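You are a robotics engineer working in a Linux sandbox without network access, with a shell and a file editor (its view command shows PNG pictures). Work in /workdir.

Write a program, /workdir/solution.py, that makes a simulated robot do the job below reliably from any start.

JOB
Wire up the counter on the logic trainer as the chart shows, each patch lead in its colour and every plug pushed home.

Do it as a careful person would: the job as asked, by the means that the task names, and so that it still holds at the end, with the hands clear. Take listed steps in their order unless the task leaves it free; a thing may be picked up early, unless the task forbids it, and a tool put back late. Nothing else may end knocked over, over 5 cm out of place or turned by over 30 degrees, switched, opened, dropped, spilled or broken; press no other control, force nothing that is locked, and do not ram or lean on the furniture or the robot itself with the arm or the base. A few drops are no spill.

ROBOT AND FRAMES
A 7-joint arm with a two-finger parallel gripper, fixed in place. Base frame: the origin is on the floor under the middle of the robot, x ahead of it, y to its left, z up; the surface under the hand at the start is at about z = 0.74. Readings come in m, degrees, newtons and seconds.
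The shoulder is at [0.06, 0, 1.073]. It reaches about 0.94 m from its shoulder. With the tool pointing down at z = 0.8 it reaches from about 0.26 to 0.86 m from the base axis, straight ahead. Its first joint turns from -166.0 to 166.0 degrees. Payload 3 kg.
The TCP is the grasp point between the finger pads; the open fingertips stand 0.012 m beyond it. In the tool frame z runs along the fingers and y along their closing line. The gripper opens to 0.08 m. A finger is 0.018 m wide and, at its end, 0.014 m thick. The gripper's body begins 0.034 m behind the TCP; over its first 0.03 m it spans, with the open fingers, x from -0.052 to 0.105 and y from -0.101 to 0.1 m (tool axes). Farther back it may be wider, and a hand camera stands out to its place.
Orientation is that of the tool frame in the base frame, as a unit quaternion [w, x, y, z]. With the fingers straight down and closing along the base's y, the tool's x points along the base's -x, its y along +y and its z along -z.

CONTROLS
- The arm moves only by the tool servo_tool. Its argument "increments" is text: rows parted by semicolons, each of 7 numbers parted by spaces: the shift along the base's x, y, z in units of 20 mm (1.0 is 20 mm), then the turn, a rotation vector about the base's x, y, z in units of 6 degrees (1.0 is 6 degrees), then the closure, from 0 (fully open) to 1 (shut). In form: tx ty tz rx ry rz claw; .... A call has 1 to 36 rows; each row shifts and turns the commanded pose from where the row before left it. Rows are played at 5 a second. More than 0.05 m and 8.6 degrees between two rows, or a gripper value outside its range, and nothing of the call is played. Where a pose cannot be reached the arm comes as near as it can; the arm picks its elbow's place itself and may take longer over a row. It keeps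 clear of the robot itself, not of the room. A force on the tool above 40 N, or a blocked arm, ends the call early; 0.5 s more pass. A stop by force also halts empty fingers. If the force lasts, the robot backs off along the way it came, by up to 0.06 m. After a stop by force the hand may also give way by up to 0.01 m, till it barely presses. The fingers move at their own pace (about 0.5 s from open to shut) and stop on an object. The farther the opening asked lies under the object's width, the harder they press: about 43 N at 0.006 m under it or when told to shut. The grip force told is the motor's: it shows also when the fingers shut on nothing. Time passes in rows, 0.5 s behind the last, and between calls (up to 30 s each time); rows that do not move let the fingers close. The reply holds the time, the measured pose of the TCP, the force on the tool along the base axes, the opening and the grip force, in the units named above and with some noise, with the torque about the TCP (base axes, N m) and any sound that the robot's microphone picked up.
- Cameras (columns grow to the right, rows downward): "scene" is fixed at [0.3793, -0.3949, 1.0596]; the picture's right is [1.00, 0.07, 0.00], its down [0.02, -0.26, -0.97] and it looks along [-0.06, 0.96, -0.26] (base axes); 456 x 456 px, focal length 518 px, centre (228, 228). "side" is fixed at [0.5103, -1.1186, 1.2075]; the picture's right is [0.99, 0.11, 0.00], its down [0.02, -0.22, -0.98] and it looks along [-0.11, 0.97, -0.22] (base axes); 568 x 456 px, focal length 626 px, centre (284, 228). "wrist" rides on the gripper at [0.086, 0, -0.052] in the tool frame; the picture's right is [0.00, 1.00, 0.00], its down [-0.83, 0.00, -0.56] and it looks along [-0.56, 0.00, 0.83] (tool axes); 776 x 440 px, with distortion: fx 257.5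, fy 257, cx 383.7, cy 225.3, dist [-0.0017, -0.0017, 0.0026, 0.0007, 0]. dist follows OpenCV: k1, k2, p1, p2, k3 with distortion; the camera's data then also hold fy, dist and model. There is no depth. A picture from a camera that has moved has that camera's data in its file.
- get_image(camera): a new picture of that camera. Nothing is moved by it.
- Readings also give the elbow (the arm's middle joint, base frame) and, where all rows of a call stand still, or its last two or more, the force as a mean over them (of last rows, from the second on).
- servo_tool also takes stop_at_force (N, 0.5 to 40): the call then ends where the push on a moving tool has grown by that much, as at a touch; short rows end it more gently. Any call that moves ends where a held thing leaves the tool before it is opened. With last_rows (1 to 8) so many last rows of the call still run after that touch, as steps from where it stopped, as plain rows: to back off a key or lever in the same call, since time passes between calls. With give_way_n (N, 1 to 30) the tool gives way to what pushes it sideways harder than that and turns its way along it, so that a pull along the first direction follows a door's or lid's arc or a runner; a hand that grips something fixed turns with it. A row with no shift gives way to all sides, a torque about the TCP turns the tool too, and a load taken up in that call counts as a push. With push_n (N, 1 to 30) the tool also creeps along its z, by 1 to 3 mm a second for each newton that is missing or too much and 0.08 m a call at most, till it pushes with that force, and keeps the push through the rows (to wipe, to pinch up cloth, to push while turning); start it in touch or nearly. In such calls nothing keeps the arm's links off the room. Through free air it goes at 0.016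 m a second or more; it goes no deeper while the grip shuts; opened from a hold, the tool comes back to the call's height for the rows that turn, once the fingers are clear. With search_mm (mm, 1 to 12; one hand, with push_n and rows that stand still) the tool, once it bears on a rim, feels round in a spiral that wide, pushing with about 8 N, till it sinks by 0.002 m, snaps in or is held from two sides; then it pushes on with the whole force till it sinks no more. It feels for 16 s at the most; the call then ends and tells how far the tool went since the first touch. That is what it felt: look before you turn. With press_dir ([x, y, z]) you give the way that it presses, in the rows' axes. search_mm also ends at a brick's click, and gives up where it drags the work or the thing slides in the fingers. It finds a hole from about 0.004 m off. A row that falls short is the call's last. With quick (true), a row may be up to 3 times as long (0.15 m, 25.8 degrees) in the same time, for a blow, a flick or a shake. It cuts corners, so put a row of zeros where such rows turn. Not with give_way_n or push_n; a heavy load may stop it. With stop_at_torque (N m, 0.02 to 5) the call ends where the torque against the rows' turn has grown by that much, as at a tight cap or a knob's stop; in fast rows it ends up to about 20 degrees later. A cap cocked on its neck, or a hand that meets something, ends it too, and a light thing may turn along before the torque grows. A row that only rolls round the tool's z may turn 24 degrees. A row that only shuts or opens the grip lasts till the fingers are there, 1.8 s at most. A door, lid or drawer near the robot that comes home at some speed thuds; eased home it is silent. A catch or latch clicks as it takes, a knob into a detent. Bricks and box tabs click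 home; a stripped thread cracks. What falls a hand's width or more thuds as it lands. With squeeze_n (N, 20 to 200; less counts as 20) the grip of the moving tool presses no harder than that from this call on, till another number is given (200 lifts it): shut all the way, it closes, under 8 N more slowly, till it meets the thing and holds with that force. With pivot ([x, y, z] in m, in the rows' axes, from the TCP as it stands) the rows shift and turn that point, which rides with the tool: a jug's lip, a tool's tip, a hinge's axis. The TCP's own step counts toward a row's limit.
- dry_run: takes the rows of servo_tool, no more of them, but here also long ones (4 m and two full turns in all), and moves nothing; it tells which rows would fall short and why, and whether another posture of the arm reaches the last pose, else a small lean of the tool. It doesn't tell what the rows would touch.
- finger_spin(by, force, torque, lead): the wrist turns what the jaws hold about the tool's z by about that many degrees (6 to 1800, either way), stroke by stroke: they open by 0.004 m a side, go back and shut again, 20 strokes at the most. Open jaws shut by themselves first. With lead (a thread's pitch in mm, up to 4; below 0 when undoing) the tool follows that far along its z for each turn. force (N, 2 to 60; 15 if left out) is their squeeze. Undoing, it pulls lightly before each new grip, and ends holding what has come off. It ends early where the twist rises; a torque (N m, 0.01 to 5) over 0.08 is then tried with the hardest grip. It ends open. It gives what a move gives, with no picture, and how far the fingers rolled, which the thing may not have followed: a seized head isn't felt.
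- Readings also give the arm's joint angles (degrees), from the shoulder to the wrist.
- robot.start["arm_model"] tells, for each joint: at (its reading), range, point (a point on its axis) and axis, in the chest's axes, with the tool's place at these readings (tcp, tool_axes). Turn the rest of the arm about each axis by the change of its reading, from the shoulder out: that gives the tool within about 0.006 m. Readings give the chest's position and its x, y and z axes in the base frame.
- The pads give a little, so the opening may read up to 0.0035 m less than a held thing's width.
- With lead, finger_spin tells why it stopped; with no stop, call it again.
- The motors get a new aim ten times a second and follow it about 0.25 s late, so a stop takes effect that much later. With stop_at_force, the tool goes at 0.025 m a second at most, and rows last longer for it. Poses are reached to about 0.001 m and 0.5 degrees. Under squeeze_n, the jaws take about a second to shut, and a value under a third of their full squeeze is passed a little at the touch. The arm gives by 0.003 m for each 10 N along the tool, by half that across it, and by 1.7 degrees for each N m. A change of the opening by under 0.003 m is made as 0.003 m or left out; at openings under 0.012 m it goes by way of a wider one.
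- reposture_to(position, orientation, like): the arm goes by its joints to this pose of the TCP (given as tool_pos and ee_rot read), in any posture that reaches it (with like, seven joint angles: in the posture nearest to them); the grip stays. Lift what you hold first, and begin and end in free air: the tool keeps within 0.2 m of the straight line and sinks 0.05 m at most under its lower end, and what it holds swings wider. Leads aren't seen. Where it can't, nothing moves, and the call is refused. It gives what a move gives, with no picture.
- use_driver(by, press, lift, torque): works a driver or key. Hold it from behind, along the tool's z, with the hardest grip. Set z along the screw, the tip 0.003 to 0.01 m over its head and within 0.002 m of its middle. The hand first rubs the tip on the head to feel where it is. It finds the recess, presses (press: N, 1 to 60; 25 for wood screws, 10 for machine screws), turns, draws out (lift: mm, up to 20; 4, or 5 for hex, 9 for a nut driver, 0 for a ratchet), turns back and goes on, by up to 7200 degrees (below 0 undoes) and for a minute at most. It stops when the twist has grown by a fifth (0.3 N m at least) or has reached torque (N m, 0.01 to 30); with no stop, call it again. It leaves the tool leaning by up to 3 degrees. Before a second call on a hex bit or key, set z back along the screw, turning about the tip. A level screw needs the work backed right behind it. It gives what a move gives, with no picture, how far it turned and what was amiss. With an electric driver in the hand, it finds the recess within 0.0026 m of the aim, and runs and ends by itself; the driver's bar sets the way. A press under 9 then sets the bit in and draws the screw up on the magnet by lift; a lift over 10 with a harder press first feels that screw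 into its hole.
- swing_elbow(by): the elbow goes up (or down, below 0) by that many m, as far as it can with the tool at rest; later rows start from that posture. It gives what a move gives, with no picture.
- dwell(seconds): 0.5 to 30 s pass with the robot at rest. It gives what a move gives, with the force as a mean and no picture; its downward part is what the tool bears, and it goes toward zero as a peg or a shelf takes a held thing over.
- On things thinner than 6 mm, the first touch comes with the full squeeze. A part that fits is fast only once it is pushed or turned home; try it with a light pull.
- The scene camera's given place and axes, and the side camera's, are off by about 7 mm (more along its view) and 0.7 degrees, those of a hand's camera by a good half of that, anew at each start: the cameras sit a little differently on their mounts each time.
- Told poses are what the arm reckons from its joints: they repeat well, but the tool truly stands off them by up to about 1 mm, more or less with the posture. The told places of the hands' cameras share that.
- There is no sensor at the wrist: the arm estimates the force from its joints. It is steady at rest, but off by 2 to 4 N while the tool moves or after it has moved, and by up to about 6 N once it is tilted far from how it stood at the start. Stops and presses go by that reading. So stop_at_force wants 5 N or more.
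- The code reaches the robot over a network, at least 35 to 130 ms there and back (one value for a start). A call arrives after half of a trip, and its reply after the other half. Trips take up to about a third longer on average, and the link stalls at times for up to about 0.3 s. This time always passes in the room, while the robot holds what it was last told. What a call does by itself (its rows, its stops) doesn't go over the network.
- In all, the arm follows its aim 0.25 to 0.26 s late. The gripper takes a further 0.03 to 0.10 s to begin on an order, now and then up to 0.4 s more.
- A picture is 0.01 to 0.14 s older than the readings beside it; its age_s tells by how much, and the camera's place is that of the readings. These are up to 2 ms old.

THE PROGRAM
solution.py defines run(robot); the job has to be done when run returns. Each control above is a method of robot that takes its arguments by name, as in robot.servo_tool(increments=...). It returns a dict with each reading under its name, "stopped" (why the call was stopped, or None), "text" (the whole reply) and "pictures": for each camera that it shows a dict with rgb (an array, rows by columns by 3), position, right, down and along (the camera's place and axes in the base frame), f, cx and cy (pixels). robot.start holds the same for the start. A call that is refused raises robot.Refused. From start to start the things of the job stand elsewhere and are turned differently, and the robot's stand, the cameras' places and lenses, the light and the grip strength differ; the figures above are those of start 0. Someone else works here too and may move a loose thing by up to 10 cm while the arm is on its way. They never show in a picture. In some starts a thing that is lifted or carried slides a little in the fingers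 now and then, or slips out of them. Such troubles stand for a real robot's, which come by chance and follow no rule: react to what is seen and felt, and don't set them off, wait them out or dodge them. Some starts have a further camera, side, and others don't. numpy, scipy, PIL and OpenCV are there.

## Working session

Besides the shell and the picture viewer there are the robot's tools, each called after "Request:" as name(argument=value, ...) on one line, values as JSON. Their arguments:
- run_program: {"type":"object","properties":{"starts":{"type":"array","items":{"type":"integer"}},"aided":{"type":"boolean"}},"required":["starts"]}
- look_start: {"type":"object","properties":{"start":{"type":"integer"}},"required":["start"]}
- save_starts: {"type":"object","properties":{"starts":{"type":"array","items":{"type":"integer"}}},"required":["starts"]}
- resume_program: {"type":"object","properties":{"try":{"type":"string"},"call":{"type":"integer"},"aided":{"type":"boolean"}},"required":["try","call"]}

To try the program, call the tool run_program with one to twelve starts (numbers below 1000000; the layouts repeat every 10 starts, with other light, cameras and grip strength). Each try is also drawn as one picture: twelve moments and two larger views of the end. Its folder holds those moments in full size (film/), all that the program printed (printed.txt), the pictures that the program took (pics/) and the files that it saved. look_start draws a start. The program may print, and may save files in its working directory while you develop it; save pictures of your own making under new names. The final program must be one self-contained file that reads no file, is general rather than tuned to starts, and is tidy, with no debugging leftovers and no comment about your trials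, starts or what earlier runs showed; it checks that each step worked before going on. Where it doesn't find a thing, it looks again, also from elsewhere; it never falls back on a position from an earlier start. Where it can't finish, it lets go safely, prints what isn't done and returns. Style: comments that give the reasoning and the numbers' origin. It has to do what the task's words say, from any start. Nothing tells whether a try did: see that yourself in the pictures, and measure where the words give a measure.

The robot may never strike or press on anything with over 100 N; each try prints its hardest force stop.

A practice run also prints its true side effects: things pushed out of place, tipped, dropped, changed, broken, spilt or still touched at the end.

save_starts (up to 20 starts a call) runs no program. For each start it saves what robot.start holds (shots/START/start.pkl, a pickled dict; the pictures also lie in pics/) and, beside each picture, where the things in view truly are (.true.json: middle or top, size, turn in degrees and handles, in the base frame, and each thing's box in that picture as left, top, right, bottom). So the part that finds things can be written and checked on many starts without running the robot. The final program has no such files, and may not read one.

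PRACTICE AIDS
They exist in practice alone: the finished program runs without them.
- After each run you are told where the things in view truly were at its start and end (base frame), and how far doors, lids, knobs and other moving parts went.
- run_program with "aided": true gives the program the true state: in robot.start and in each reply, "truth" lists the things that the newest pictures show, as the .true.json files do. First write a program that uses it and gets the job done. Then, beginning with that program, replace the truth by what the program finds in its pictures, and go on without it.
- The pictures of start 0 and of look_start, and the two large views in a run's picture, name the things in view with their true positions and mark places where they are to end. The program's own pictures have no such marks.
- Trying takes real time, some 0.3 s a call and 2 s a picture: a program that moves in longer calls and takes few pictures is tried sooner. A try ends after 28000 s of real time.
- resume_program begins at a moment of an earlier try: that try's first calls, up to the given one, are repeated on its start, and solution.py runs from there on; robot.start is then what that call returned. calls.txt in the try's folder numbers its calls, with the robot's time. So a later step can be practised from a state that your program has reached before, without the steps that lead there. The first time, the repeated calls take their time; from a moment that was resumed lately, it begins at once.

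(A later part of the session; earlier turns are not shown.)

```bash
cd /workdir; cat src/a_base.py src/e_bench.py
```

```text
"""Wires the counter on the logic trainer, as its chart shows.

The wrist camera finds the trainer and is calibrated on the panel's sockets. Each plug is then found
on the mat, pinched by its barrel, swung upright against the case's wall, felt into its socket and
pushed until it snaps home. Between the steps, a lead's loose end is laid out where it can be reached.
"""
import contextlib
import itertools

import cv2
import numpy as np
from scipy.optimize import least_squares
from scipy.spatial.transform import Rotation
from scipy.stats import theilslopes

# Lengths are in mm and angles in degrees. Once the trainer is found, all places are in its frame:
# origin in the middle of the panel, x to the right, y towards the chart, z up from the panel's face.
UP = np.array([0.0, 0.0, 1.0])

# The trainer, measured in calibrated pictures of its panel.
SOCKETS = {'SLOW': (-112, 45), 'FAST': (-112, 12), 'OUT': (-112, -55), 'CLK': (-58, 45),
           'CLEAR': (-58, -19), 'CARRY': (-58, -55), 'Q1': (-14, 45), 'Q2': (-14, 12),
           'Q4': (-14, -21), 'Q8': (-14, -55), '8': (32, -55), '4': (61, -55), '2': (90, -55),
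           '1': (119, -55)}
SOCKETS = {name: np.array([x, y, 0.0]) for name, (x, y) in SOCKETS.items()}
BUTTON = np.array([-112.0, -35.0, 0.0])
HALF = np.array([140.0, 85.0])      # half the case's length and depth
TABLE = -34.0                       # the table top lies the case's height under the panel
PANEL_HEIGHT = 740 - TABLE          # base frame, to within a few mm
SHOULDER = np.array([60.0, 0.0, 1073.0])    # base frame


class Trouble(Exception):
    """A step did not work; the caller looks again and starts the step over."""


def unit(v):
    return v / np.maximum(np.linalg.norm(v, axis=-1, keepdims=True), 1e-9)


def azimuth(v):
    return np.degrees(np.arctan2(v[1], v[0]))


def wrap(angle):
    return (angle + 180) % 360 - 180


def level(angle):
    """The level unit vector of that azimuth."""
    return np.array([np.cos(np.radians(angle)), np.sin(np.radians(angle)), 0.0])


def turn(vector):
    """The rotation matrix of a rotation vector in degrees."""
    return Rotation.from_rotvec(vector, degrees=True).as_matrix()


def hand(side, lean=0.0):
    """Axes of a hand that points down, with its camera (+x) at the azimuth side. A positive lean
    swings the fingers towards that azimuth, which lifts the camera."""
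    x = level(side)
    y = np.cross(-UP, x)
    return turn(y * lean) @ np.column_stack([x, y, -UP])


def side_and_tilt(axes):
    """Splits the hand's axes into the azimuth of its camera and a tilt (a rotation vector)."""
    pivot = np.cross(-UP, axes[:, 2])
    tilt = unit(pivot) * np.degrees(np.arctan2(np.linalg.norm(pivot), -axes[2, 2]))
    return azimuth(turn(-tilt) @ axes[:, 0]), tilt


class Frame:
    """A level frame, given by its origin and its yaw in the base frame."""

    def __init__(self, origin=(0, 0, 0), yaw=0.0):
        self.origin, self.yaw, self.axes = np.array(origin, float), yaw, turn(UP * yaw)

    def to_base(self, points):
        return self.origin + points @ self.axes.T

    def from_base(self, points):
        return (points - self.origin) @ self.axes


class Arm:
    """Moves the tool, and tells its readings, in a frame of choice."""

    def __init__(self, robot):
        self.robot, self.frame = robot, Frame()
        self.opening, self.heard = 80.0, ''
        self.note(robot.start)
        camera = View(robot.start['pictures']['wrist'])
        self.camera = ((camera.place - self.place) @ self.axes, camera.axes @ self.axes)    # in the tool's frame

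    def note(self, reading):
        w, x, y, z = reading['ee_rot']
        self.reading = reading
        self.pose = (np.array(reading['tool_pos']) * 1000, Rotation.from_quat([x, y, z, w]).as_matrix())
        self.heard += str(reading.get('heard') or '')

    def picture(self):
        """A new wrist picture. The arm settles by a millimetre after a call, so its pose is taken
        anew from the camera's."""
        picture = self.robot.get_image(camera='wrist')['pictures']['wrist']
        camera = View(picture)
        axes = camera.axes.T @ self.camera[1]
        self.pose = (camera.place - axes @ self.camera[0], axes)
        return picture

    @property
    def place(self):
        return self.frame.from_base(self.pose[0])

    @property
    def axes(self):
        return self.frame.axes.T @ self.pose[1]

    @property
    def force(self):
        return np.array(self.reading['ft_force']) @ self.frame.axes

    @property
    def width(self):
        return self.reading['width'] * 1000

    def bearing(self, place):
        """Azimuth of a place as seen from the shoulder, base frame."""
        return azimuth(self.frame.to_base(place) - SHOULDER)

    def wrist_angle(self, place, side, near=-45.0):
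        """The last joint's angle with the elbow straight up. Its range is -209..119, so of the
        equal angles the one nearest to -45 is best; the elbow's swing bridges the 32 degree gap."""
        return near + wrap(self.bearing(place) - (side + self.frame.yaw + 180) - near)

    def easy_side(self):
        """The camera's azimuth that is nearest to its present one and leaves the last joint 24 degrees
        to either stop. Nearer to a stop, the elbow drifts until the first joint is at its own."""
        side = side_and_tilt(self.axes)[0]
        wrist = self.wrist_angle(self.place, side, self.reading['joint angles'][6])
        return side + wrist - np.clip(wrist, -185, 95)

    def in_reach(self, place):
        """A place drawn in until a hand that points down gets there. By the arm's model the wrist then
        stands 210 mm above it and 88 mm nearer, and at most 720 mm from the shoulder; 20 are spared."""
        out = self.frame.to_base(place) - SHOULDER
        reach = 88 + np.sqrt(700 ** 2 - (out[2] + 210) ** 2)
        return place - max(np.hypot(*out[:2]) - reach, 0) * level(azimuth(out) - self.frame.yaw)

    def play(self, steps, **options):
        """Plays (shift, rotation vector) steps; tells whether they all ran."""
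        rows = [' '.join(f'{v:.4f}' for v in (*(self.frame.axes @ shift / 20),
                                              *(self.frame.axes @ spin / 6), 1 - self.opening / 80))
                for shift, spin in steps]
        for first in range(0, len(rows), 36):
            self.note(self.robot.servo_tool(increments=';'.join(rows[first:first + 36]), **options))
            if self.reading['stopped']:
                return False
        return True

    def follow(self, poses, speed=150.0, ease=1, rest=0, **options):
        """Goes through (place, axes) poses in straight lines, rolling the way the wrist allows.
        Each shift is spread over ease rows, and rest rows of standing still come last."""
        place, axes = self.place, self.axes
        side, tilt = side_and_tilt(axes)
        wrist = self.wrist_angle(place, side, self.reading['joint angles'][6])
        shifts, spins = [], []
        for goal, goal_axes in poses:
            goal_side, goal_tilt = side_and_tilt(goal_axes)
            small = abs(wrap(goal_side - side)) < 20
            goal_wrist = self.wrist_angle(goal, goal_side, wrist if small else -45.0)
            roll = wrap(self.bearing(goal) - self.bearing(place)) - (goal_wrist - wrist)
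            # A row lasts 0.2 s and may turn by 8.6 degrees.
            count = int(max(np.linalg.norm(goal - place) / (0.2 * speed),
                            np.hypot(roll, np.linalg.norm(goal_tilt - tilt)) / 8)) + 1
            for share in np.arange(1, count + 1) / count:
                then = turn(tilt + (goal_tilt - tilt) * share) @ hand(side + roll * share)
                shifts.append((goal - place) / count)
                spins.append(Rotation.from_matrix(then @ axes.T).as_rotvec(degrees=True))
                axes = then
            place, side, tilt, wrist = goal, goal_side, goal_tilt, goal_wrist
        shifts = np.transpose([np.convolve(column, [1 / ease] * ease + [0] * rest) for column in np.transpose(shifts)])
        return self.play(itertools.zip_longest(shifts, spins, fillvalue=np.zeros(3)), **options)

    def move(self, place, axes=None, speed=150.0, **options):
        return self.follow([(np.array(place, float), self.axes if axes is None else axes)], speed, **options)

    def shift(self, by, speed=100.0, **options):
        """Shifts the commanded pose, which under a load lies ahead of the measured one."""
        count = int(np.linalg.norm(by) / (0.2 * speed)) + 1
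        return self.play([(np.array(by) / count, np.zeros(3))] * count, **options)

    def grip(self, opening, **options):
        self.opening = opening
        self.shift(np.zeros(3), **options)

    def reposture(self, place, axes):
        """Goes to a pose with the elbow straight up; rolling the tool in rows lets it wander."""
        x, y, z, w = Rotation.from_matrix(self.frame.axes @ axes).as_quat()
        like = [self.bearing(place), 10, 0, 120, 0, 50, self.wrist_angle(place, side_and_tilt(axes)[0])]
        try:
            self.note(self.robot.reposture_to(position=(self.frame.to_base(place) / 1000).tolist(),
                                              orientation=[w, x, y, z], like=[float(a) for a in like]))
        except self.robot.Refused:
            self.move(place, axes)


class View:
    """A picture with its camera's pose in a frame. The mount is the camera's error on the hand:
    a shift and a rotation vector in the camera's own axes."""

    def __init__(self, picture, frame=Frame(), mount=np.zeros(6)):
        self.picture, self.rgb = picture, picture['rgb']
        left, _, right = np.linalg.svd([picture['right'], picture['down'], picture['along']])
        told = left @ right
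        self.place = frame.from_base(np.array(picture['position']) * 1000 + mount[:3] @ told)
        self.axes = turn(mount[3:]) @ told @ frame.axes
        self.focal = np.array([picture['f'], picture.get('fy', picture['f'])])
        self.centre = np.array([picture['cx'], picture['cy']])
        self.dist = np.array(picture.get('dist', np.zeros(5)), float)

    def project(self, points):
        seen = (points - self.place) @ self.axes.T
        flat = np.clip(seen[..., :2] / np.maximum(seen[..., 2:], 1e-3), -3, 3)
        x, y = flat[..., 0], flat[..., 1]
        k1, k2, p1, p2, _ = self.dist
        r2 = x * x + y * y
        gain = 1 + k1 * r2 + k2 * r2 * r2
        return np.stack([x * gain + 2 * p1 * x * y + p2 * (r2 + 2 * x * x),
                         y * gain + 2 * p2 * x * y + p1 * (r2 + 2 * y * y)], -1) * self.focal + self.centre

    def sample(self, image, points):
        """The image's values at a (rows, columns, 3) array of points; zero outside the picture."""
        return cv2.remap(image, self.project(points).astype(np.float32), None, cv2.INTER_LINEAR)


def grid(middle, count, step):
    """Level square grid of points, count steps to each side; x runs along the rows."""
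    ticks = np.arange(-count, count + 1) * step
    return middle + np.stack([*np.meshgrid(ticks, ticks), np.zeros((len(ticks), len(ticks)))], -1)


def ring_scores(view, middle, count, step):
    """How well a socket's printed ring (6.2 mm in radius) fits at each point of a level grid."""
    margin = int(9 / step)
    radius = np.linalg.norm(grid(np.zeros(3), margin, step), axis=-1)
    ring = -np.exp(-((radius - 6.2) / 1.2) ** 2).astype(np.float32)
    mask = ((radius > 3.6) & (radius < 8.8)).astype(np.float32)
    plan = view.sample(view.rgb.mean(2, dtype=np.float32), grid(middle, count + margin, step))
    scores = cv2.matchTemplate(plan, ring, cv2.TM_CCOEFF_NORMED, mask=mask)
    return np.where(np.abs(scores) <= 1, scores, 0)


def locate_ring(view, near, reach):
    """The middle of the socket ring within reach of a place, or None."""
    step = 0.25
    count = int(reach / step)
    scores = ring_scores(view, near, count, step)
    row, column = np.unravel_index(scores.argmax(), scores.shape)
    if scores[row, column] < 0.7 or not (0 < row < 2 * count and 0 < column < 2 * count):
        return None
    peak = [(a - c) / (2 * (a + c - 2 * b) - 1e-9) for a, b, c in
            (scores[row, column - 1:column + 2], scores[row - 1:row + 2, column])]
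    return near + step * np.array([column - count + peak[0], row - count + peak[1], 0])


def spot_trainer(view):
    """Searches a picture for the pattern of the sockets; gives its mean fit and the panel's frame."""
    reach, rim = 400, 135          # mm searched to each side; the farthest socket from the middle
    size = 2 * reach + 1
    pattern = np.array(list(SOCKETS.values()))
    best = (0.0, Frame())
    # The camera may sit 15 mm off along its view, which makes the panel seem higher or lower.
    for height in PANEL_HEIGHT + np.array([-15, 0, 15]):
        middle = np.r_[view.place[:2] + view.axes[2, :2] * 250, height]
        scores = cv2.dilate(np.maximum(ring_scores(view, middle, reach + rim, 1.0), 0) ** 2, np.ones((5, 5)))
        for yaw in np.arange(0, 360, 1.5):
            corners = np.round(pattern @ turn(UP * yaw).T).astype(int)[:, :2] + rim
            fits = sum(scores[y:y + size, x:x + size] for x, y in corners) / len(pattern)
            row, column = np.unravel_index(fits.argmax(), fits.shape)
            if fits[row, column] > best[0]:
                best = (fits[row, column], Frame(middle + [column - reach, row - reach, 0], wrap(yaw)))
    return best


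def adjust(pictures, frame, mount, reaches):
    """Fits the panel's frame and the camera's mount to the socket rings in the pictures."""
    for reach in reaches:
        sightings = []
        for picture in pictures:
            view = View(picture, frame, mount)
            pairs = [(socket, locate_ring(view, socket, reach)) for socket in SOCKETS.values()]
            pairs = np.array([pair for pair in pairs if pair[1] is not None])
            if len(pairs):
                sightings.append((picture, pairs[:, 0], view.project(pairs[:, 1])))
        if sum(len(sockets) for _, sockets, _ in sightings) < 5 * len(pictures):
            raise Trouble('too few sockets are seen')

        def errors(x):
            # Weak pulls on the mount and on the panel's height keep them sane while there are few views.
            pulls = np.r_[x[4:] * [.1, .1, .05, .5, .5, .5], 0.2 * (x[2] - PANEL_HEIGHT)]
            return np.concatenate([(View(picture, Frame(x[:3], x[3]), x[4:]).project(sockets) - pixels).ravel()
                                   for picture, sockets, pixels in sightings] + [pulls])

        x = least_squares(errors, np.r_[frame.origin, frame.yaw, mount], loss='soft_l1', f_scale=0.5).x
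        frame, mount = Frame(x[:3], x[3]), x[4:]
    return frame, mount


def hand_points(opening):
    """Points on the parts of the hand that come near things, in the tool's frame. The sizes are
    those given for the gripper; the camera is a 36 mm cube on a stalk."""
    def box(xs, ys, zs):
        ticks = [np.linspace(a, b, int(abs(b - a) / 8) + 2) for a, b in (xs, ys, zs)]
        return np.stack(np.meshgrid(*ticks), -1).reshape(-1, 3)

    half = opening / 2
    finger = np.vstack([box((-9, 9), (half, half + 14), (-12, 12)), box((-9, 9), (half + 5, half + 20), (-34, -20))])
    rest = np.vstack([box((-25, 25), (-100, 100), (-34, -42)), box((-52, -25), (-15, 15), (-45, -60)),
                      box((25, 70), (-10, 10), (-45, -53)), box((70, 106), (-18, 18), (-39, -75))])
    return np.vstack([finger, finger * [1, -1, 1]]), rest


def ink(view):
    """How much darker each pixel is than its surroundings: the print on the panel stands out."""
    grey = cv2.cvtColor(view.rgb, cv2.COLOR_RGB2GRAY)
    return np.clip(np.log((cv2.medianBlur(grey, 21) + 6.0) / (grey + 6.0)), 0, 0.5).astype(np.float32)


class Bench:
    """What is known of the trainer and its surroundings, and the looks that keep it up to date."""

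    def __init__(self, arm):
        self.arm = arm
        self.mount, pictures = find_trainer(arm)
        self.filled = {}        # socket: colour of the plug that is home in it
        self.misses = 0         # pictures in a row that should have shown the panel and did not
        self.sure = True        # whether the last picture showed where the trainer is
        views = [View(picture, arm.frame, self.mount) for picture in pictures]
        self.white = np.median(views[0].sample(views[0].rgb, grid(np.zeros(3), 20, 4.0)).reshape(-1, 3), 0)
        self.edges = {name: self.find_edge(views[0], level(outward), near, span) for name, outward, near, span in
                      (('chart', 90, 105, 120), ('wall', 180, 250, 170), ('front', -90, 110, 300))}
        # The panel's print, taken while no lead covers it, later tells whether the trainer has slid.
        self.spots = grid(np.zeros(3), 136, 1.0)[55:-55]
        seen = np.array([in_sight(view, self.spots) for view in views])
        self.print = (seen * [view.sample(ink(view), self.spots) for view in views]).sum(0) / np.maximum(seen.sum(0), 1)

    def find_edge(self, view, outward, near, span):
        """The line where the green mat ends in one direction, as a point and a normal in the base frame."""
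        across = np.cross(UP, outward)
        offsets, depths = np.arange(-span, span, 4.0), np.arange(near, near + 400.0)
        points = TABLE * UP + np.multiply.outer(depths, outward)[:, None] + np.multiply.outer(offsets, across)
        green = shades(view.rgb, self.white)[..., :2] @ np.float32(unit(np.array(TINTS['green'])))
        # The mat is green by 0.21. A stretch of 25 mm without it is more than a lead lying there.
        mat = view.sample(green, points) > 0.1
        beyond = np.lib.stride_tricks.sliding_window_view(mat, 25, axis=0).sum(-1) == 0
        slope, depth, _, _ = theilslopes(depths[beyond.argmax(0)], offsets, method='joint')
        frame = self.arm.frame
        return frame.to_base(depth * outward), frame.axes @ unit(outward - slope * across)

    def inside(self, edge, points):
        """How far points lie on the mat's side of an edge."""
        point, normal = self.edges[edge]
        return (point - self.arm.frame.to_base(points)) @ normal

    def keep_off(self, points, **margins):
        """Points moved until they are inside the named edges by these margins."""
        for edge, margin in margins.items():
            lack = np.maximum(margin - self.inside(edge, points), 0)
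            points = points - np.multiply.outer(lack, self.edges[edge][1] @ self.arm.frame.axes)
        return points

    def clearance(self, points):
        """Least distance of points from the case, the room's wall, the chart, the button and the plugs in place."""
        x, y, z = points.T
        beyond = np.abs(points - TABLE * UP) - np.r_[HALF, -TABLE]
        # The chart leans back by 20 degrees; 8 mm allow for the error of an edge.
        gaps = [np.linalg.norm(np.maximum(beyond, 0), axis=1) + np.minimum(beyond.max(1), 0),
                self.inside('wall', points) - 8,
                np.maximum((self.inside('chart', points) - 8) * 0.94 + (z - TABLE) * 0.34, np.abs(x) - 330)]
        for foot, height in [(BUTTON, 6)] + [(SOCKETS[name], TOP + 4) for name in self.filled]:
            gaps.append(np.hypot(np.hypot(x - foot[0], y - foot[1]), np.maximum(z - height, 0)) - BARREL)
        return np.min(gaps)

    def room(self, place, axes, opening):
        """The hand's least clearance as it comes down to a pose; the fingers may go 2 mm nearer."""
        fingers, rest = (place + points @ axes.T for points in hand_points(opening))
        if rest[:, 2].min() < TABLE + 3:
            return 0.0
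        return min(min(self.clearance(fingers + up * UP) + 2, self.clearance(rest + up * UP)) for up in (0, 15, 35))

    def match(self, picture, frame):
        """Fits the print to a picture, starting from a frame: (fit, the better frame, how far off it was)."""
        view = View(picture, frame, self.mount)
        seen = in_sight(view, self.spots)
        if seen.mean() < np.linalg.norm(view.place) / 1300:     # from afar, a strip of the print fits anywhere
            return None, frame, 0.0
        dark = ink(view)
        printed = seen & (self.print > 0.08)
        some = np.linspace(0, printed.sum() - 1, 1200).astype(int)
        spots, weights = self.spots[printed][some], self.print[printed][some]
        middle = spots.mean(0)

        def score(x, spread):
            angle, arms = np.radians(x[:, 2])[:, None, None], spots - middle
            moved = middle + arms * np.cos(angle) + np.cross(UP, arms) * np.sin(angle) + x[:, None] * [1, 1, 0]
            blurred = cv2.GaussianBlur(dark, (0, 0), (spread - 1) ** 2 + 0.5)
            return view.sample(blurred, moved) @ weights / (weights @ weights)

        x, fit = search(score, [0, 0, 0], [2.5, 2.5, 1.0], 9, 120)
        yaw = x[2] if abs(x[2]) > 0.6 else 0.0      # less is within the error of one view
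        origin = middle + x * [1, 1, 0] - turn(UP * yaw) @ middle
        return fit, Frame(frame.to_base(origin), frame.yaw + yaw), np.hypot(*x[:2]) + 3 * abs(yaw)

    def search_widely(self, picture):
        """A rough frame for a trainer that has moved by up to 130 mm and 45 degrees."""
        frame = self.arm.frame
        view = View(picture, frame, self.mount)
        points = grid(np.zeros(3), 145, 2.0)
        plan = view.sample(cv2.GaussianBlur(ink(view), (0, 0), 1.5), points)
        plan = (plan - cv2.blur(plan, (9, 9))) * in_sight(view, points)
        pattern = np.pad(cv2.blur(np.float32(self.print), (3, 3))[::2, ::2], ((40, 39), (12, 12)))
        best = (0.0, frame)
        for yaw in np.arange(-45, 45.1, 1.5):
            turned = cv2.warpAffine(pattern, cv2.getRotationMatrix2D((80, 80.5), -yaw, 1), (161, 161))
            _, score, _, (column, row) = cv2.minMaxLoc(cv2.matchTemplate(np.float32(plan), turned, cv2.TM_CCORR))
            if score > best[0]:
                best = (score, Frame(frame.to_base(2.0 * np.array([column - 65, row - 65, 0])), frame.yaw + yaw))
        return best[1]

    def look(self, tolerance=3.0):
        """Takes a picture, and moves the frame along if the trainer is off by more than tolerance mm."""
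        picture = self.arm.picture()
        fit, frame, off = self.match(picture, self.arm.frame)
        if fit is not None and fit < 0.5:       # a true match fits by 0.55 to 1.1, a false one by under 0.35
            (fit, frame, _), off = self.match(picture, self.search_widely(picture)), np.inf
        self.sure = fit is not None and fit > 0.5
        if self.sure and off > tolerance:
            log('## trainer slid' if off > 3 else '   track', self.arm.frame.from_base(frame.origin), frame.yaw - self.arm.frame.yaw, fit)  #D
            self.arm.frame = frame
        elif fit is not None and fit <= 0.5: log('## lost', fit)  #D
        if fit is not None:
            self.misses = 0 if self.sure else self.misses + 1
        return picture

    @property
    def lost(self):
        return self.misses > 2      # cords and the hand's shadow may spoil a picture or two

    def view(self, picture):
        return View(picture, self.arm.frame, self.mount)
```

```bash
cd /workdir; cat src/c_see.py src/d_fit.py src/x_dbg.py
```

```text
# Log colour ratios (red / green, blue / green) of the leads against the panel's white.
TINTS = {'red': (1.0, -0.1), 'yellow': (0.22, -0.95), 'green': (-0.53, -0.44), 'blue': (-0.43, 0.59)}
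NEUTRAL = np.array([0.03, -0.02])


def ramp(value, low, high):
    return np.clip((value - low) / (high - low), 0, 1)


def shades(rgb, white):
    """For each pixel its two log colour ratios and its log brightness, against the panel's white."""
    smooth = (cv2.GaussianBlur(rgb.astype(np.float32), (0, 0), 0.7) + 6) / np.float32(white + 6)
    return np.log(np.dstack([smooth[..., ::2] / smooth[..., 1:2], smooth.mean(2)]))


def likeness(rgb, white, colour):
    """For each pixel, from 0 to 1, how much it looks like a lead of that colour."""
    shade = shades(rgb, white)
    tint, light = shade[..., :2], shade[..., 2]
    if colour in TINTS:
        hue = unit(np.array(TINTS[colour]))
        along, across = tint @ hue, np.abs(tint @ [hue[1], -hue[0]])
        # The mat has the green lead's hue at 0.21, and blur spreads a bright colour over its ground;
        # this ramp puts the outline where a barrel has its true width.
        like = ramp(along, 0.37, 0.83 * (hue @ TINTS[colour])) * ramp(across / np.maximum(along, 0.1), 0.6, 0.35)
    else:
        like = ramp(np.linalg.norm(cv2.GaussianBlur(tint, (0, 0), 0.7) - NEUTRAL, axis=2), 0.19, 0.07)
        if colour == 'white':       # judged against its surroundings, as the hand's shadow halves the light
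            around = np.log((cv2.medianBlur(rgb, 75) + 6.0).mean(2) / (white + 6).mean())
            like *= ramp(light - around, 0.03, 0.45)
        else:
            like *= ramp(light, -0.15, -0.7)
    return like.astype(np.float32)


# A plug along its axis, from its middle, measured in close pictures: the pin (radius 1.8) ends at
# 24.5, the barrel spans -14..10, and a cone tapers from there to the cord (radius 1.7) at -24.
TIP, FRONT, BACK, TAIL, BARREL = 24.5, 10.0, -14.0, -24.0, 5.8
TOP = FRONT - TAIL      # the height at which the cord leaves a plug that is home
# Marks on its outline: place along the axis, distance from it, and the face that bounds it there
# (0 the side, 1 and -1 the barrel's ends, 2 the tip).
BODY = np.array([(s, side * r, face) for side in (1, -1) for s, r, face in
                 [(s, BARREL, 0) for s in np.linspace(-12.5, 8.5, 7)]
                 + [(-17, 3.7, 0), (-20, 3.1, 0), (-23, 2.6, 0), (-27, 1.7, 0), (-31, 1.7, 0)]
                 + [(FRONT, r, 1) for r in (2.8, 3.5, 4.2, 4.9)] + [(BACK, r, -1) for r in (4.6, 5.1)]])
PIN = np.array([(s, r, 0) for s in (18.5, 20.5, 22.5) for r in (-1.7, 1.7)] + [(TIP, r, 2) for r in (-0.5, 0, 0.5)])
NOSE = np.array([(s, side * r, face) for side in (1, -1) for s, r, face in
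                 [(s, BARREL, 0) for s in (-2, 1, 4, 7)] + [(FRONT, r, 1) for r in np.arange(2, 5.1, 0.5)]])
CORD, STEP = 265.0, 5.0     # the cord between its plugs, and the steps in which it is traced
FINGER_ROW = 300        # the fingers cover the wrist picture from about row 310 down


def ground(points, margin=0.0):
    """The height of the panel or of the table under these points."""
    return np.where((np.abs(points[..., :2]) < HALF + margin).all(-1), 0, TABLE)


def in_sight(view, points):
    """Whether points are in the picture, above the fingers and not behind the trainer's case."""
    pixels = view.project(points)
    inside = ((pixels > 5) & (pixels < [view.rgb.shape[1] - 5, FINGER_ROW])).all(-1)
    ray = view.place - points
    at_panel = points + ray * (np.maximum(-points[..., 2:], 0) / ray[..., 2:])
    return inside & ~((points[..., 2] < 0) & (np.abs(at_panel[..., :2]) < HALF).all(-1))


def outline(view, marks, middles, axes, spread):
    """For each pose of a plug: places a little inside and outside of these marks on its outline as
    the camera sees it, and whether the barrel leaves them in sight."""
    middles, axes = middles[:, None], axes[:, None]
    s, r, face = marks.T[:, :, None]
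    ray = middles + s * axes - view.place
    across = unit(np.cross(axes, ray))
    upward = np.cross(axes, across)                 # from the axis towards the camera
    lengthwise = np.cross(unit(ray), across)
    cos = (unit(ray) * axes).sum(-1, keepdims=True)
    sin = np.sqrt(1 - cos ** 2)
    rim = np.sqrt(BARREL ** 2 - r ** 2)
    points = middles + s * axes + r * across + (np.abs(face) == 1) * face * np.sign(cos) * rim * upward
    points += (face == 2) * 2 * (lengthwise - axes)     # the tip is half a ball
    normals = unit(np.where(face == 0, r * across, face * rim * lengthwise + np.abs(cos) * r * across))
    step = normals * spread * (0.5 + 0.7 * np.linalg.norm(ray, axis=-1, keepdims=True) / view.focal[0])
    clear = (s >= BACK) | ((BACK - s) * sin > rim * np.abs(cos) + 0.5)
    return points - step, points + step, points - 0.7 * np.abs(r) * normals, clear[..., 0]


def plug_scores(views, likes, middles, axes, spread):
    """How well loose plugs at these poses fit the pictures, from 0 to 1."""
    total, count = 0.0, 0.0
    for view, like in zip(views, likes):
        inside, outside, core, weight = outline(view, BODY, middles, axes, spread)
        contrast = 0.7 * view.sample(like, inside) + 0.3 * view.sample(like, core) - view.sample(like, outside)
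        # A cord can pass for one side of a barrel but not for both, so the weaker side counts most.
        left, right = np.split(contrast, 2, axis=1)
        both = 0.7 * np.minimum(left, right) + 0.3 * np.maximum(left, right)
        seen = in_sight(view, middles)
        fit = (np.tile(both, 2) * weight).sum(1) / weight.shape[1]
        total, count = total + seen * np.sqrt(np.maximum(fit, 0) + 0.01), count + seen
    # It takes two pictures to fix a place, and a loose plug rests on the table or on the panel.
    ends = middles[:, None] + axes[:, None] * np.array([TIP, FRONT, BACK])[:, None]
    lowest = ends[..., 2] - np.linalg.norm(axes[:, :2], axis=1)[:, None] * [2, BARREL, BARREL]
    gap = (lowest - ground(ends)).min(1)
    return (total / np.maximum(count, 2)) ** 2 * (1 - 0.3 * ramp(gap, 3, 30)) * (1 - ramp(-gap, 1, 10))


def search(score, start, scatter, rounds, count=200):
    """Finds a maximum by drawing samples ever closer round the best ones; score also gets the
    outline's spread in pixels, which narrows as the samples do."""
    random = np.random.default_rng(0)
    mean, shape = np.array(start, float), np.diag(np.square(scatter))
    for spread in np.geomspace(2.5, 1.3, rounds):
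        samples = random.multivariate_normal(mean, shape, count, method='cholesky')
        best = samples[np.argsort(score(samples, spread))[-count // 10:]]
        shape = 0.3 * shape + 0.7 * (best - mean).T @ (best - mean) / len(best)
        mean = best.mean(0)
    return mean, score(mean[None], spread)[0]


class Plug:
    """A plug's middle, the direction of its pin and how well that fits the pictures."""

    def __init__(self, middle, axis, fit=0.0):
        self.middle, self.axis, self.fit = middle, unit(axis), fit

    def at(self, along):
        return self.middle + np.multiply.outer(along, self.axis)


def fit_plug(views, likes, guess, reach=3.0):
    """Refines a guess that is right to about reach mm and 15 degrees."""
    basis = np.linalg.svd(guess.axis[None])[2][1:]
    x, fit = search(lambda x, spread: plug_scores(views, likes, x[:, :3], unit(guess.axis + x[:, 3:] @ basis), spread),
                    [*guess.middle, 0, 0], [reach, reach, reach, 0.25, 0.25], 14)
    return Plug(x[:3], guess.axis + x[3:] @ basis, fit)


def agreement(views, likes, points):
    """How much the pictures agree on a colour at a grid of points: the least of two or more."""
    seen = np.array([in_sight(view, points) for view in views])
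    colour = np.array([view.sample(like, points) for view, like in zip(views, likes)])
    return np.where(seen, colour, 1).min(0) * (seen.sum(0) >= 2) * (points[..., 2] > ground(points))


def find_plugs(views, likes, middle, reach):
    """All plugs of one colour within reach of a place, the best fitting first."""
    step = 2.0
    disc = cv2.getStructuringElement(cv2.MORPH_ELLIPSE, (5, 5)).astype(np.float32)
    seeds = []
    # A barrel is where all views show the colour over a disc wider than a cord.
    for height in np.arange(TABLE + BARREL, 25, 8):
        points = grid(np.r_[middle[:2], height], int(reach / step), step)
        common = agreement(views, likes, points).astype(np.float32)
        thick = cv2.filter2D(common, -1, disc / disc.sum()) - 0.7 * cv2.blur(common, (15, 15))
        peaks = (thick > 0.15) & (thick == cv2.dilate(thick, np.ones((7, 7))))
        seeds += zip(thick[peaks], points[peaks])
    directions = np.array([level(a) * np.cos(dip) - UP * np.sin(dip) for dip in np.radians([0, 25, 50, 80])
                           for a in np.arange(0, 360, 15)])
    guesses = []
    for _, seed in sorted(seeds, key=lambda seed: -seed[0])[:40]:
        axes = np.tile(directions, (3, 1))
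        middles = seed + axes * np.repeat([-4, 2, 8], len(directions))[:, None]
        scores = plug_scores(views, likes, middles, axes, 2.5)
        for way in (1, -1):     # a barrel looks much alike from both ends, so both ways are tried
            best = np.argmax(scores - (way * axes @ axes[scores.argmax()] < 0))
            guesses.append(Plug(middles[best], axes[best], scores[best]))
    fitted, tried = [], []
    for guess in sorted(guesses, key=lambda plug: -plug.fit):
        if len(tried) < 12 and not any(np.linalg.norm(guess.middle - other.middle) < 12
                                       and guess.axis @ other.axis > 0.7 for other in tried):
            tried.append(guess)
            fitted.append(fit_plug(views, likes, guess))
    plugs, spine = [], np.linspace(-20, 15, 8)      # two fits along much the same line are one plug
    for plug in sorted(fitted, key=lambda plug: -plug.fit):
        if all(np.linalg.norm(plug.at(spine)[:, None] - other.at(spine), axis=2).min(1).mean() > 9 for other in plugs):
            plugs.append(plug)
    return plugs


def swing_of(plug):
    """How far a held plug's pin is swung from the fingers' direction towards the camera."""
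    return np.degrees(np.arctan2(plug.axis[0], plug.axis[2]))


def fit_held(view, shade, like, place, axes, anchor, along, slide, swings):
    """The plug between the fingers, in the tool's frame. One picture does not tell its distance, so
    the plug's point at along is taken to lie on a line: through anchor, in the direction slide."""
    shift, aside, swing = (v.ravel() for v in np.meshgrid(np.arange(-9, 9.1, 0.5), [-0.7, 0, 0.7], swings))
    directions = np.column_stack([np.sin(np.radians(swing)), 0 * swing, np.cos(np.radians(swing))])
    middles = anchor + np.outer(shift, slide) + np.outer(aside, [0, 1, 0]) - along * directions
    features = np.dstack([shade * np.float32([2, 2, 1]), like])
    scores = -0.05 * (shift / 9) ** 2
    # The hand shades the plug and the pin is bare metal, so any change of shade counts as an edge.
    for marks, by_colour in ((BODY[BODY[:, 0] > TAIL], 0.4), (PIN, 0.0)):
        inside, outside, _, clear = outline(view, marks, place + middles @ axes.T, directions @ axes.T, 0.9)
        change = view.sample(features, inside) - view.sample(features, outside)
        edge = (1 - by_colour) * np.tanh(np.linalg.norm(change[..., :3], axis=2) / 0.35) + by_colour * change[..., 3]
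        scores = scores + (edge * clear * np.where(marks[:, 2] > 0, 2, 1)).sum(1) / 52
    best = scores.argmax()
    return Plug(middles[best], directions[best], scores[best])


def fit_nose(shots, guess, slide):
    """An upright plug's middle in the tool's frame: a guess, moved sideways and in the direction slide
    till the front of the barrel fits all shots (view, the tool's place, its axes). The ground
    differs between the shots, so its edges drop out, and the fit repeats to 0.2 mm."""
    shift, aside = (v.ravel() for v in np.meshgrid(np.arange(-6, 6, 0.1), np.arange(-1.8, 1.9, 0.15)))
    middles = guess * [1, 0, 1] + np.outer(shift, slide) + np.outer(aside, [0, 1, 0])
    scores = 0.0
    for view, place, axes in shots:
        inside, outside, _, _ = outline(view, NOSE, place + middles @ axes.T, np.tile(axes[:, 2], (len(shift), 1)), 0.9)
        image = cv2.GaussianBlur(view.rgb.astype(np.float32), (0, 0), 0.8)
        scores += np.sqrt(np.linalg.norm(view.sample(image, inside) - view.sample(image, outside), axis=2)).mean(1)
    return middles[scores.argmax()]


def pin_swing(shot, white, middle):
    """How far a nearly upright plug's pin is swung towards the camera, to about 2 degrees. The barrel
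    hides the pin's root, and what shows of the pin grows by 0.2 mm for each degree."""
    view, place, axes = shot
    rim = place + axes @ (middle + [BARREL, 0, FRONT])
    ray = unit(rim - view.place)
    onward = unit(axes[:, 2] - ray * (ray @ axes[:, 2]))
    lengths, asides = np.arange(1, 14, 0.25), np.r_[-4:-2.9:0.5, 3:4.1:0.5, -1.5:1.6:0.5]
    points = rim + lengths[:, None, None] * onward + np.outer(asides, axes[:, 1])
    strip = view.sample(shades(view.rgb, white), points) * [2, 2, 1]
    # The pin reaches as far as the strip's middle differs from the ground on both sides.
    left, right, pin = np.split(strip, [3, 6], axis=1)
    change = np.min([np.linalg.norm(pin - side.mean(1, keepdims=True), axis=2) for side in (left, right)], 0).mean(1)
    noise = np.percentile(change, 25)
    shown = lengths[np.cumsum(ramp(change, noise, max(np.median(change[:7]), noise + 0.02)) - 0.45).argmax()]
    swings = np.arange(-25, 26)
    angles = np.arccos(ray @ axes[:, 2]) + np.radians(swings)
    # The tip is a ball of 1.8 mm, and its last millimetre is too faint to show.
    return np.interp(shown + 1, (TIP - FRONT - 1.8) * np.sin(angles) + 1.8 - BARREL * np.cos(angles), swings)


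def trace_cord(views, likes, start, direction, length):
    """Follows a cord from a plug's tail for as long as it is seen: points that are STEP apart.
    Of all ways on, the 150 that best keep to the colour in every picture are kept at each step."""
    window = np.ones((13, 13), np.uint8)        # wider than a cord, so that broad patches drop out
    lines = [cv2.GaussianBlur(like - 0.7 * cv2.morphologyEx(like, cv2.MORPH_OPEN, window), (0, 0), 1.0)
             for like in likes]
    random = np.random.default_rng(0)
    paths = (start + random.normal(0, 1.2, (150, 3)))[:, None]
    ways, totals = np.tile(direction, (150, 1)), np.zeros(150)
    best = (0.0, paths[0])
    for _ in range(int(length / STEP)):
        onward = unit(ways[:, None] + random.normal(0, 0.3, (len(ways), 24, 3)))
        points = paths[:, -1:] + STEP * onward
        sunk = np.maximum(ground(points, 4) + 1.5 - points[..., 2], 0)      # 4 mm keep it off the case's dark wall
        seen = np.array([in_sight(view, points) for view in views])
        colour = np.array([view.sample(line, points) for view, line in zip(views, lines)])
        fit = (seen * np.sqrt(np.clip(colour, 0, 1))).sum(0) / np.maximum(seen.sum(0), 2)
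        gains = fit ** 2 - 0.3 - 0.6 * (1 - (onward * ways[:, None]).sum(-1)) - 0.3 * sunk
        scores = (totals[:, None] + gains).ravel()
        order = np.argsort(-scores)
        _, firsts = np.unique(np.round(points.reshape(-1, 3)[order] / 1.5), axis=0, return_index=True)
        keep = order[np.sort(firsts)[:150]]
        paths = np.concatenate([paths[keep // 24], points.reshape(-1, 1, 3)[keep]], 1)
        ways, totals = onward.reshape(-1, 3)[keep], scores[keep]
        if totals[0] > best[0]:
            best = (totals[0], paths[0])
    return best[1]

import time, pickle
_log=open('log.txt','w',buffering=1)
def log(*a): _log.write(' '.join(str(np.round(x,1).tolist() if isinstance(x,np.ndarray) else (round(float(x),2) if isinstance(x,(float,np.floating)) else x)) for x in a)+'\n')
_SKIP=('text','truth','pictures','time_s','tool_pos','ee_rot','ft_force','torque','width','grasp_force','joint angles','elbow','chest position','chest axes',"joints allow a turn about the tool's z of",'mean force','stops so far')
class Spy:
    def __init__(s,r): s.r=r; s.start=r.start; s.Refused=r.Refused; s.arm=None; s.tag=('',''); s.truth=[]; s.n=0; s.pics=[]; s.t0=time.time()
    def __getattr__(s,name):
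        f=getattr(s.r,name)
        def call(**kw):
            s.n+=1; o=f(**kw); s.truth=o.get('truth',s.truth)
            if name=='get_image' and s.arm:
                p=o['pictures'][kw['camera']]
                s.pics.append(dict(n=s.n,tag=s.tag,cam=kw['camera'],position=list(p['position']),truth=[t for t in o.get('truth',[]) if 'plug' in t['name']],frame=(s.arm.frame.origin,s.arm.frame.yaw),place=s.arm.place,axes=s.arm.axes,width=s.arm.width))
                pickle.dump(s.pics,open('pics.pkl','wb'))
            if 'tool_pos' in o and s.arm:
                old=s.arm.reading,s.arm.pose,s.arm.heard; s.arm.note(o); sd,tl=side_and_tilt(s.arm.axes)
                log(' ',s.n,name[:4],o['time_s'],s.arm.place,round(sd),round(np.linalg.norm(tl)),'F',s.arm.force,'w',s.arm.width,'q',np.round(o['joint angles']).astype(int).tolist(),f'{time.time()-s.t0:.0f}s',{k:v for k,v in kw.items() if k not in('increments','position','orientation','like')} or '',{k:str(v)[:150] for k,v in o.items() if k not in _SKIP and v} or '')
                s.arm.reading,s.arm.pose,s.arm.heard=old
            return o
        return call
def true_plugs(arm,col):
    out=[]
    for t in arm.robot.truth:
        if t['name']==col+' patch plug':
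            y,ti=np.radians(t['yaw']),np.radians(t.get('tilt',0))
            out.append((arm.frame.from_base(np.array(t['centre'])*1000),np.array([np.sin(y)*np.sin(ti),-np.cos(y)*np.sin(ti),-np.cos(ti)])@arm.frame.axes))
    return out
def inhand(a,col,tag=''):
    ps=true_plugs(a,col)
    if not ps: log('##',tag,'not seen'); return
    c,d=min(ps,key=lambda q:np.linalg.norm(q[0]-a.place))
    cl=a.axes.T@(c-a.place); dl=a.axes.T@d
    log('##',tag,'c',cl,'tilt',round(np.degrees(np.arccos(np.clip(dl[2],-1,1)))),'|',[(np.round(c).astype(int).tolist(),round(azimuth(d)),round(np.degrees(np.arcsin(-d[2])))) for c,d in ps])
    return cl,dl
def scene_(a,col,tag):
    a.robot.tag=(col,tag); a.robot.get_image(camera='scene'); inhand(a,col,tag)
```

```bash
cd /workdir; nproc; ls runs | tail -12; ls runs/029* | head; ls runs/029*/* | head -30; grep -r -B3 -A2 "flat False" runs/*/*/log.txt 2>/dev/null | cut -c1-260 | tail -60
```

```text
2
027_start103
027_start104
028_start105
028_start106
028_start107
028_start108
028_start109
029_start110
029_start111
029_start112
029_start113
029_start114
runs/029_start110:
calls.txt
film
film.png
pics
printed.txt
solution.py

runs/029_start111:
calls.txt
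runs/029_start110/calls.txt
runs/029_start110/film.png
runs/029_start110/printed.txt
runs/029_start110/solution.py
runs/029_start111/calls.txt
runs/029_start111/film.png
runs/029_start111/printed.txt
runs/029_start111/solution.py
runs/029_start112/calls.txt
runs/029_start112/film.png
runs/029_start112/printed.txt
runs/029_start112/solution.py
runs/029_start113/calls.txt
runs/029_start113/film.png
runs/029_start113/printed.txt
runs/029_start113/solution.py
runs/029_start114/calls.txt
runs/029_start114/film.png
runs/029_start114/printed.txt
runs/029_start114/solution.py

runs/029_start110/film:
00_0s.png
01_81s.png
02_139s.png
03_232s.png
04_376s.png
05_579s.png
06_932s.png
07_1149s.png
```

```bash
cd /workdir; cat dev/t64.py; cat dev/replay.py; cat dev/idx.py; cat dev/t61.py
```

```text
import glob,re,ast,numpy as np
rows=[]
for f in sorted(glob.glob('/workdir/runs/02[3-6]*/log.txt')):
    L=open(f).read().split('\n'); r=[]
    for i,l in enumerate(L):
        m=re.match(r"   flat (\w+) (\[.*?\])",l)
        if m:
            t=re.match(r"## upright c (\[.*?\]) tilt (\d+)",L[i+1])
            if t: r.append((ast.literal_eval(m[2])[0],int(t[2]),m[1]=='True',ast.literal_eval(t[1])))
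    print(f.split('/')[3],' '.join(f"{a:.0f}:{b}{'' if c else '!'}" for a,b,c,d in r)); rows+=r
a=np.array([(r[0],r[1]) for r in rows]); 
for lo in np.arange(-7,4.1,1): 
    s=a[(a[:,0]>=lo-.5)&(a[:,0]<lo+.5),1]; print(lo,len(s),np.sort(s)[-8:])
# offline: rebuild the frame from a run's first pictures and list the tool's pose for pictures
import sys,glob,json,cv2,numpy as np
src=open('/workdir/solution.py').read(); exec(compile(src,'solution.py','exec'))
num=lambda f:int(f.split('/')[-1].split('_')[0])
def load(run):
    out={}
    for f in sorted(glob.glob(f'/workdir/runs/{run}/pics/*_wrist.json'),key=num):
        out[num(f)]=f
    return out
def pic(f):
    j=json.load(open(f)); j['rgb']=cv2.imread(f.replace('.json','.png'))[:,:,::-1].copy(); return j
CAM=np.array([86,0,-52.]); 
M=np.array([[0,1,0],[-0.829,0,-0.559],[-0.559,0,0.829]])
def tool(p,frame):
    v=View(p); ax=v.axes.T@M; pl=v.place-ax@CAM
    return frame.from_base(pl),frame.axes.T@ax
class FakeArm:
    def __init__(s,fs,k0=1): s.ps=[pic(f) for f in list(fs.values())[k0:k0+5]]; s.i=0; s.frame=Frame()
    def reposture(s,*a,**k): pass
    move=reposture
    def picture(s): s.i+=1; return s.ps[s.i-1]
def bench(run,k0=1):
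    global find_trainer
    fs=load(run); a=FakeArm(fs,k0); find_trainer=calibrate
    return Bench(a),fs
if __name__=='__main__':
    b,fs=bench(sys.argv[1])
    print(b.arm.frame.origin,b.arm.frame.yaw,b.mount)
    for n in map(int,sys.argv[2:]):
        p=pic(fs[n]); fit,fr,off=b.match(p,b.arm.frame)
        if fit is not None and fit<.5: fit,fr,off=b.match(p,b.search_widely(p))
        if fit and fit>.5: d=b.arm.frame.from_base(fr.origin); b.arm.frame=fr
        else: d=None
        pl,ax=tool(p,b.arm.frame); sd,tl=side_and_tilt(ax)
        print(n,'fit',fit and round(fit,2),'slid',d if d is None else d.round(1),'tcp',pl.round(1),'side',round(sd),'tilt',tl.round(1))
import glob,json,numpy as np,sys
run=sys.argv[1]; lo,hi=int(sys.argv[2]),int(sys.argv[3])
num=lambda f:int(f.split('/')[-1].split('_')[0])
fs=sorted(glob.glob(f'/workdir/runs/{run}/pics/*_wrist.json'),key=num)
calls=[l.split() for l in open(f'/workdir/runs/{run}/calls.txt')]
im=[c for c in calls if c[-1]=='get_image']
out=[]
for f,c in zip(fs[-len(im):],im):
    if lo<=num(f)<=hi:
        j=json.load(open(f)); out.append(f"{num(f)}/{c[0]}@{float(c[1]):.0f}:z{j['position'][2]*1000-774:.0f}")
print(' '.join(out))
exec(open('/workdir/dev/replay.py').read().split("if __name__")[0])
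b,fs=bench('027_start103')
b.filled={'4':'green','Q4':'green'}
j=Job.__new__(Job); j.bench=b; j.arm=b.arm
for pair in ((147,149),(163,165),(204,207),(220,222),(272,274)):
    ps=[pic(fs[n]) for n in pair]
    fit,fr,off=b.match(ps[0],b.arm.frame)
    if fit and fit>.5 and off>3: b.arm.frame=fr; print('slid',off)
    sc=Scene(b,ps); t=tool(ps[1],b.arm.frame)[0]
    plugs=sc.plugs('blue',t*[1,1,0],60)
    print(pair,'tool',t.round(0))
    for p in plugs:
        plan=j.plan_grasp(p,plugs,sc.clutter('blue',p.middle))
        print('  ',p.middle.round(1),round(azimuth(p.axis)),round(p.fit,2),end=' ')
        if plan:
            c,pl,ax,op,al=plan; f,r=(pl+q@ax.T for q in hand_points(op))
            d=np.hypot(*(r-SOCKETS['4'])[:,:2].T); 
            print('cost',round(c,1),pl.round(1),round(side_and_tilt(ax)[0]),side_and_tilt(ax)[1].round(),op,al,'room',round(b.room(pl,ax,op),1),'plug4 in tool',((SOCKETS['4']+30*UP-pl)@ax).round(0))
        else: print(None)
```

```bash
cd /workdir; python3 dev/t64.py; head -30 runs/029_start112/calls.txt; cat runs/029_start112/printed.txt | head -40; ls runs/*/log.txt | tail -30 | tr '\n' ' '
```

```text
023_start58 
024_start63 -6:0 -5:0 -6:1 -5:1 -3:4 -3:73 -5:1 -4:1
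024_start64 -4:0 -4:1 -4:72 -3:0 -1:4 -2:1 -3:1 -5:1 -2:0 -3:1
024_start65 -2:12 -7:1 -3:1 -7:92 -7:91! -1:0 -5:86 -4:1 -1:1 -3:1
024_start66 -4:0 -5:1 -4:0 0:1 -5:1 -5:0 -2:1 -3:1 -3:1 -4:1
024_start67 -5:1 -1:0 -2:1 -4:0 -2:0 -2:1 0:0 -2:1 -0:0 -1:2
024_start68 -4:0 -4:0 -3:1 -5:1 -3:1 -4:1 -2:1 -4:0 -3:0 -0:2
024_start69 -6:1 -5:1 -5:72 -2:7 -5:0 -4:1 -4:1 -6:0 -3:0 -4:1 -3:1 -3:0
024_start70 -5:0 -6:1 -6:3 -4:4 -3:1 -4:1 -3:0 -6:0 -2:0 -4:0 -2:1 -3:0
024_start71 -7:1 -7:0 -2:6 -2:0 -2:0 -2:1 -2:0 -5:1 -6:0 -2:0 -2:1 -3:1 -1:1
024_start72 -5:0 -6:0 -6:0 -6:0 0:0 -4:1 0:1 -4:1 -3:10 -4:1 -2:8
025_start73 -7:0 -7:0 -6:0 -6:0 -3:7 -6:0 -5:0 -6:72 -2:90 -0:3 -4:2 -7:107! -5:4 -4:1 -6:1 -2:1 -6:0 -3:1 -6:0 3:1 -6:1
025_start74 -5:0 -6:1 -5:0 -3:0 -4:0 -4:2 -6:0 -2:0 -4:0 0:0 -0:0 -4:4 -7:0
025_start75 -6:1 -1:1 -4:73 -2:0 3:74 -2:0 -3:3 -3:0 -5:0 -6:0 -7:34 -7:51! -4:1 -2:0 -3:10 0:2 -3:1
026_start76 -6:0 -1:1 -7:79! -2:1 -1:0 -2:0 -0:0 -2:0 -2:0 -2:1 -2:0 0:1 -7:4 -7:92! -4:1
026_start77 -4:1 -6:1 -5:1 -3:1 -6:0 -7:0 -4:0 -4:1 -5:1 -4:0
026_start80 -6:1 -7:0 -4:1 -5:2 -4:3 -7:0 -3:1 -4:1 -3:1 -0:0
026_start83 -7:1 -6:0 -7:3 -7:13 -6:0 -7:24! -5:1 -3:2 -5:1 -7:1 -4:1 -7:22 -4:1 -1:0 -1:0 -2:2
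-7.0 23 [ 24.  34.  51.  79.  91.  92.  92. 107.]
-6.0 26 [ 1.  1.  1.  1.  1.  1.  1. 72.]
-5.0 29 [ 1.  1.  1.  2.  3.  4. 72. 86.]
-4.0 35 [ 1.  1.  2.  2.  3.  4.  4. 72.]
-3.0 36 [ 2.  3.  4.  7. 10. 10. 73. 73.]
-2.0 29 [ 1.  1.  1.  1.  2.  7. 12. 90.]
-1.0 15 [1. 1. 1. 1. 2. 4. 6. 8.]
0.0 10 [0. 0. 0. 1. 1. 2. 2. 3.]
1.0 3 [0. 0. 1.]
2.0 0 []
3.0 2 [ 1. 74.]
4.0 0 []
1 4.5 s reposture_to
2 4.5 s get_image
3 8.6 s servo_tool
4 8.6 s get_image
5 10.7 s servo_tool
6 10.8 s get_image
7 15.2 s servo_tool
8 15.4 s get_image
9 19.0 s servo_tool
10 19.0 s get_image
11 22.0 s servo_tool
12 27.4 s reposture_to
13 27.4 s get_image
14 29.4 s servo_tool
15 29.4 s get_image
16 31.2 s servo_tool
17 31.3 s get_image
18 32.9 s servo_tool
19 32.9 s get_image
20 35.3 s servo_tool
21 35.3 s get_image
22 37.2 s servo_tool
23 37.3 s get_image
24 65.1 s reposture_to
25 65.1 s get_image
26 66.4 s servo_tool
27 66.4 s get_image
28 67.7 s servo_tool
29 67.7 s get_image
30 74.0 s reposture_to
red plug for Q1: the plug gave way at the wall
red lead: the plug lies too near to something
red lead: the plug lies too near to something
red lead: no free stretch of its cord is seen
red lead: the plug lies too near to something
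red lead: the plug lies too near to something
red lead: something lies under the fingers
red lead: something lies under the fingers
red lead: the plug lies too near to something
red lead: the plug lies too near to something
red lead: the plug lies too near to something
red lead: the plug lies too near to something
red lead: no loose plug is found
red lead: no loose plug is found
red lead: the plug lies too near to something
red lead: the plug is not as it seemed
red lead: something lies under the fingers
red lead: the plug lies too near to something
red lead: the plug lies too near to something
red lead: something lies under the fingers
red lead: the plug lies too near to something
red lead: the plug lies too near to something
red plug for Q1: the plug gave way at the wall
red lead: the plug lies too near to something
red lead: the plug lies too near to something
red lead: no free stretch of its cord is seen
red lead: something lies under the fingers
red lead: the plug is not as it seemed
red lead: no free stretch of its cord is seen
red lead: the plug is not as it seemed
red lead: the plug is not as it seemed
red lead: no free stretch of its cord is seen
Not done: the red lead from Q1 to 1.
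runs/020_start49/log.txt runs/020_start53/log.txt runs/020_start54/log.txt runs/021_start55/log.txt runs/021_start56/log.txt runs/021_start57/log.txt runs/021_start58/log.txt runs/021_start59/log.txt runs/021_start60/log.txt runs/021_start61/log.txt runs/021_start62/log.txt runs/022_start57/log.txt runs/023_start58/log.txt runs/024_start63/log.txt runs/024_start64/log.txt runs/024_start65/log.txt runs/024_start66/log.txt runs/024_start67/log.txt runs/024_start68/log.txt runs/024_start69/log.txt runs/024_start70/log.txt runs/024_start71/log.txt runs/024_start72/log.txt runs/025_start73/log.txt runs/025_start74/log.txt runs/025_start75/log.txt runs/026_start76/log.txt runs/026_start77/log.txt runs/026_start80/log.txt runs/026_start83/log.txt 
```

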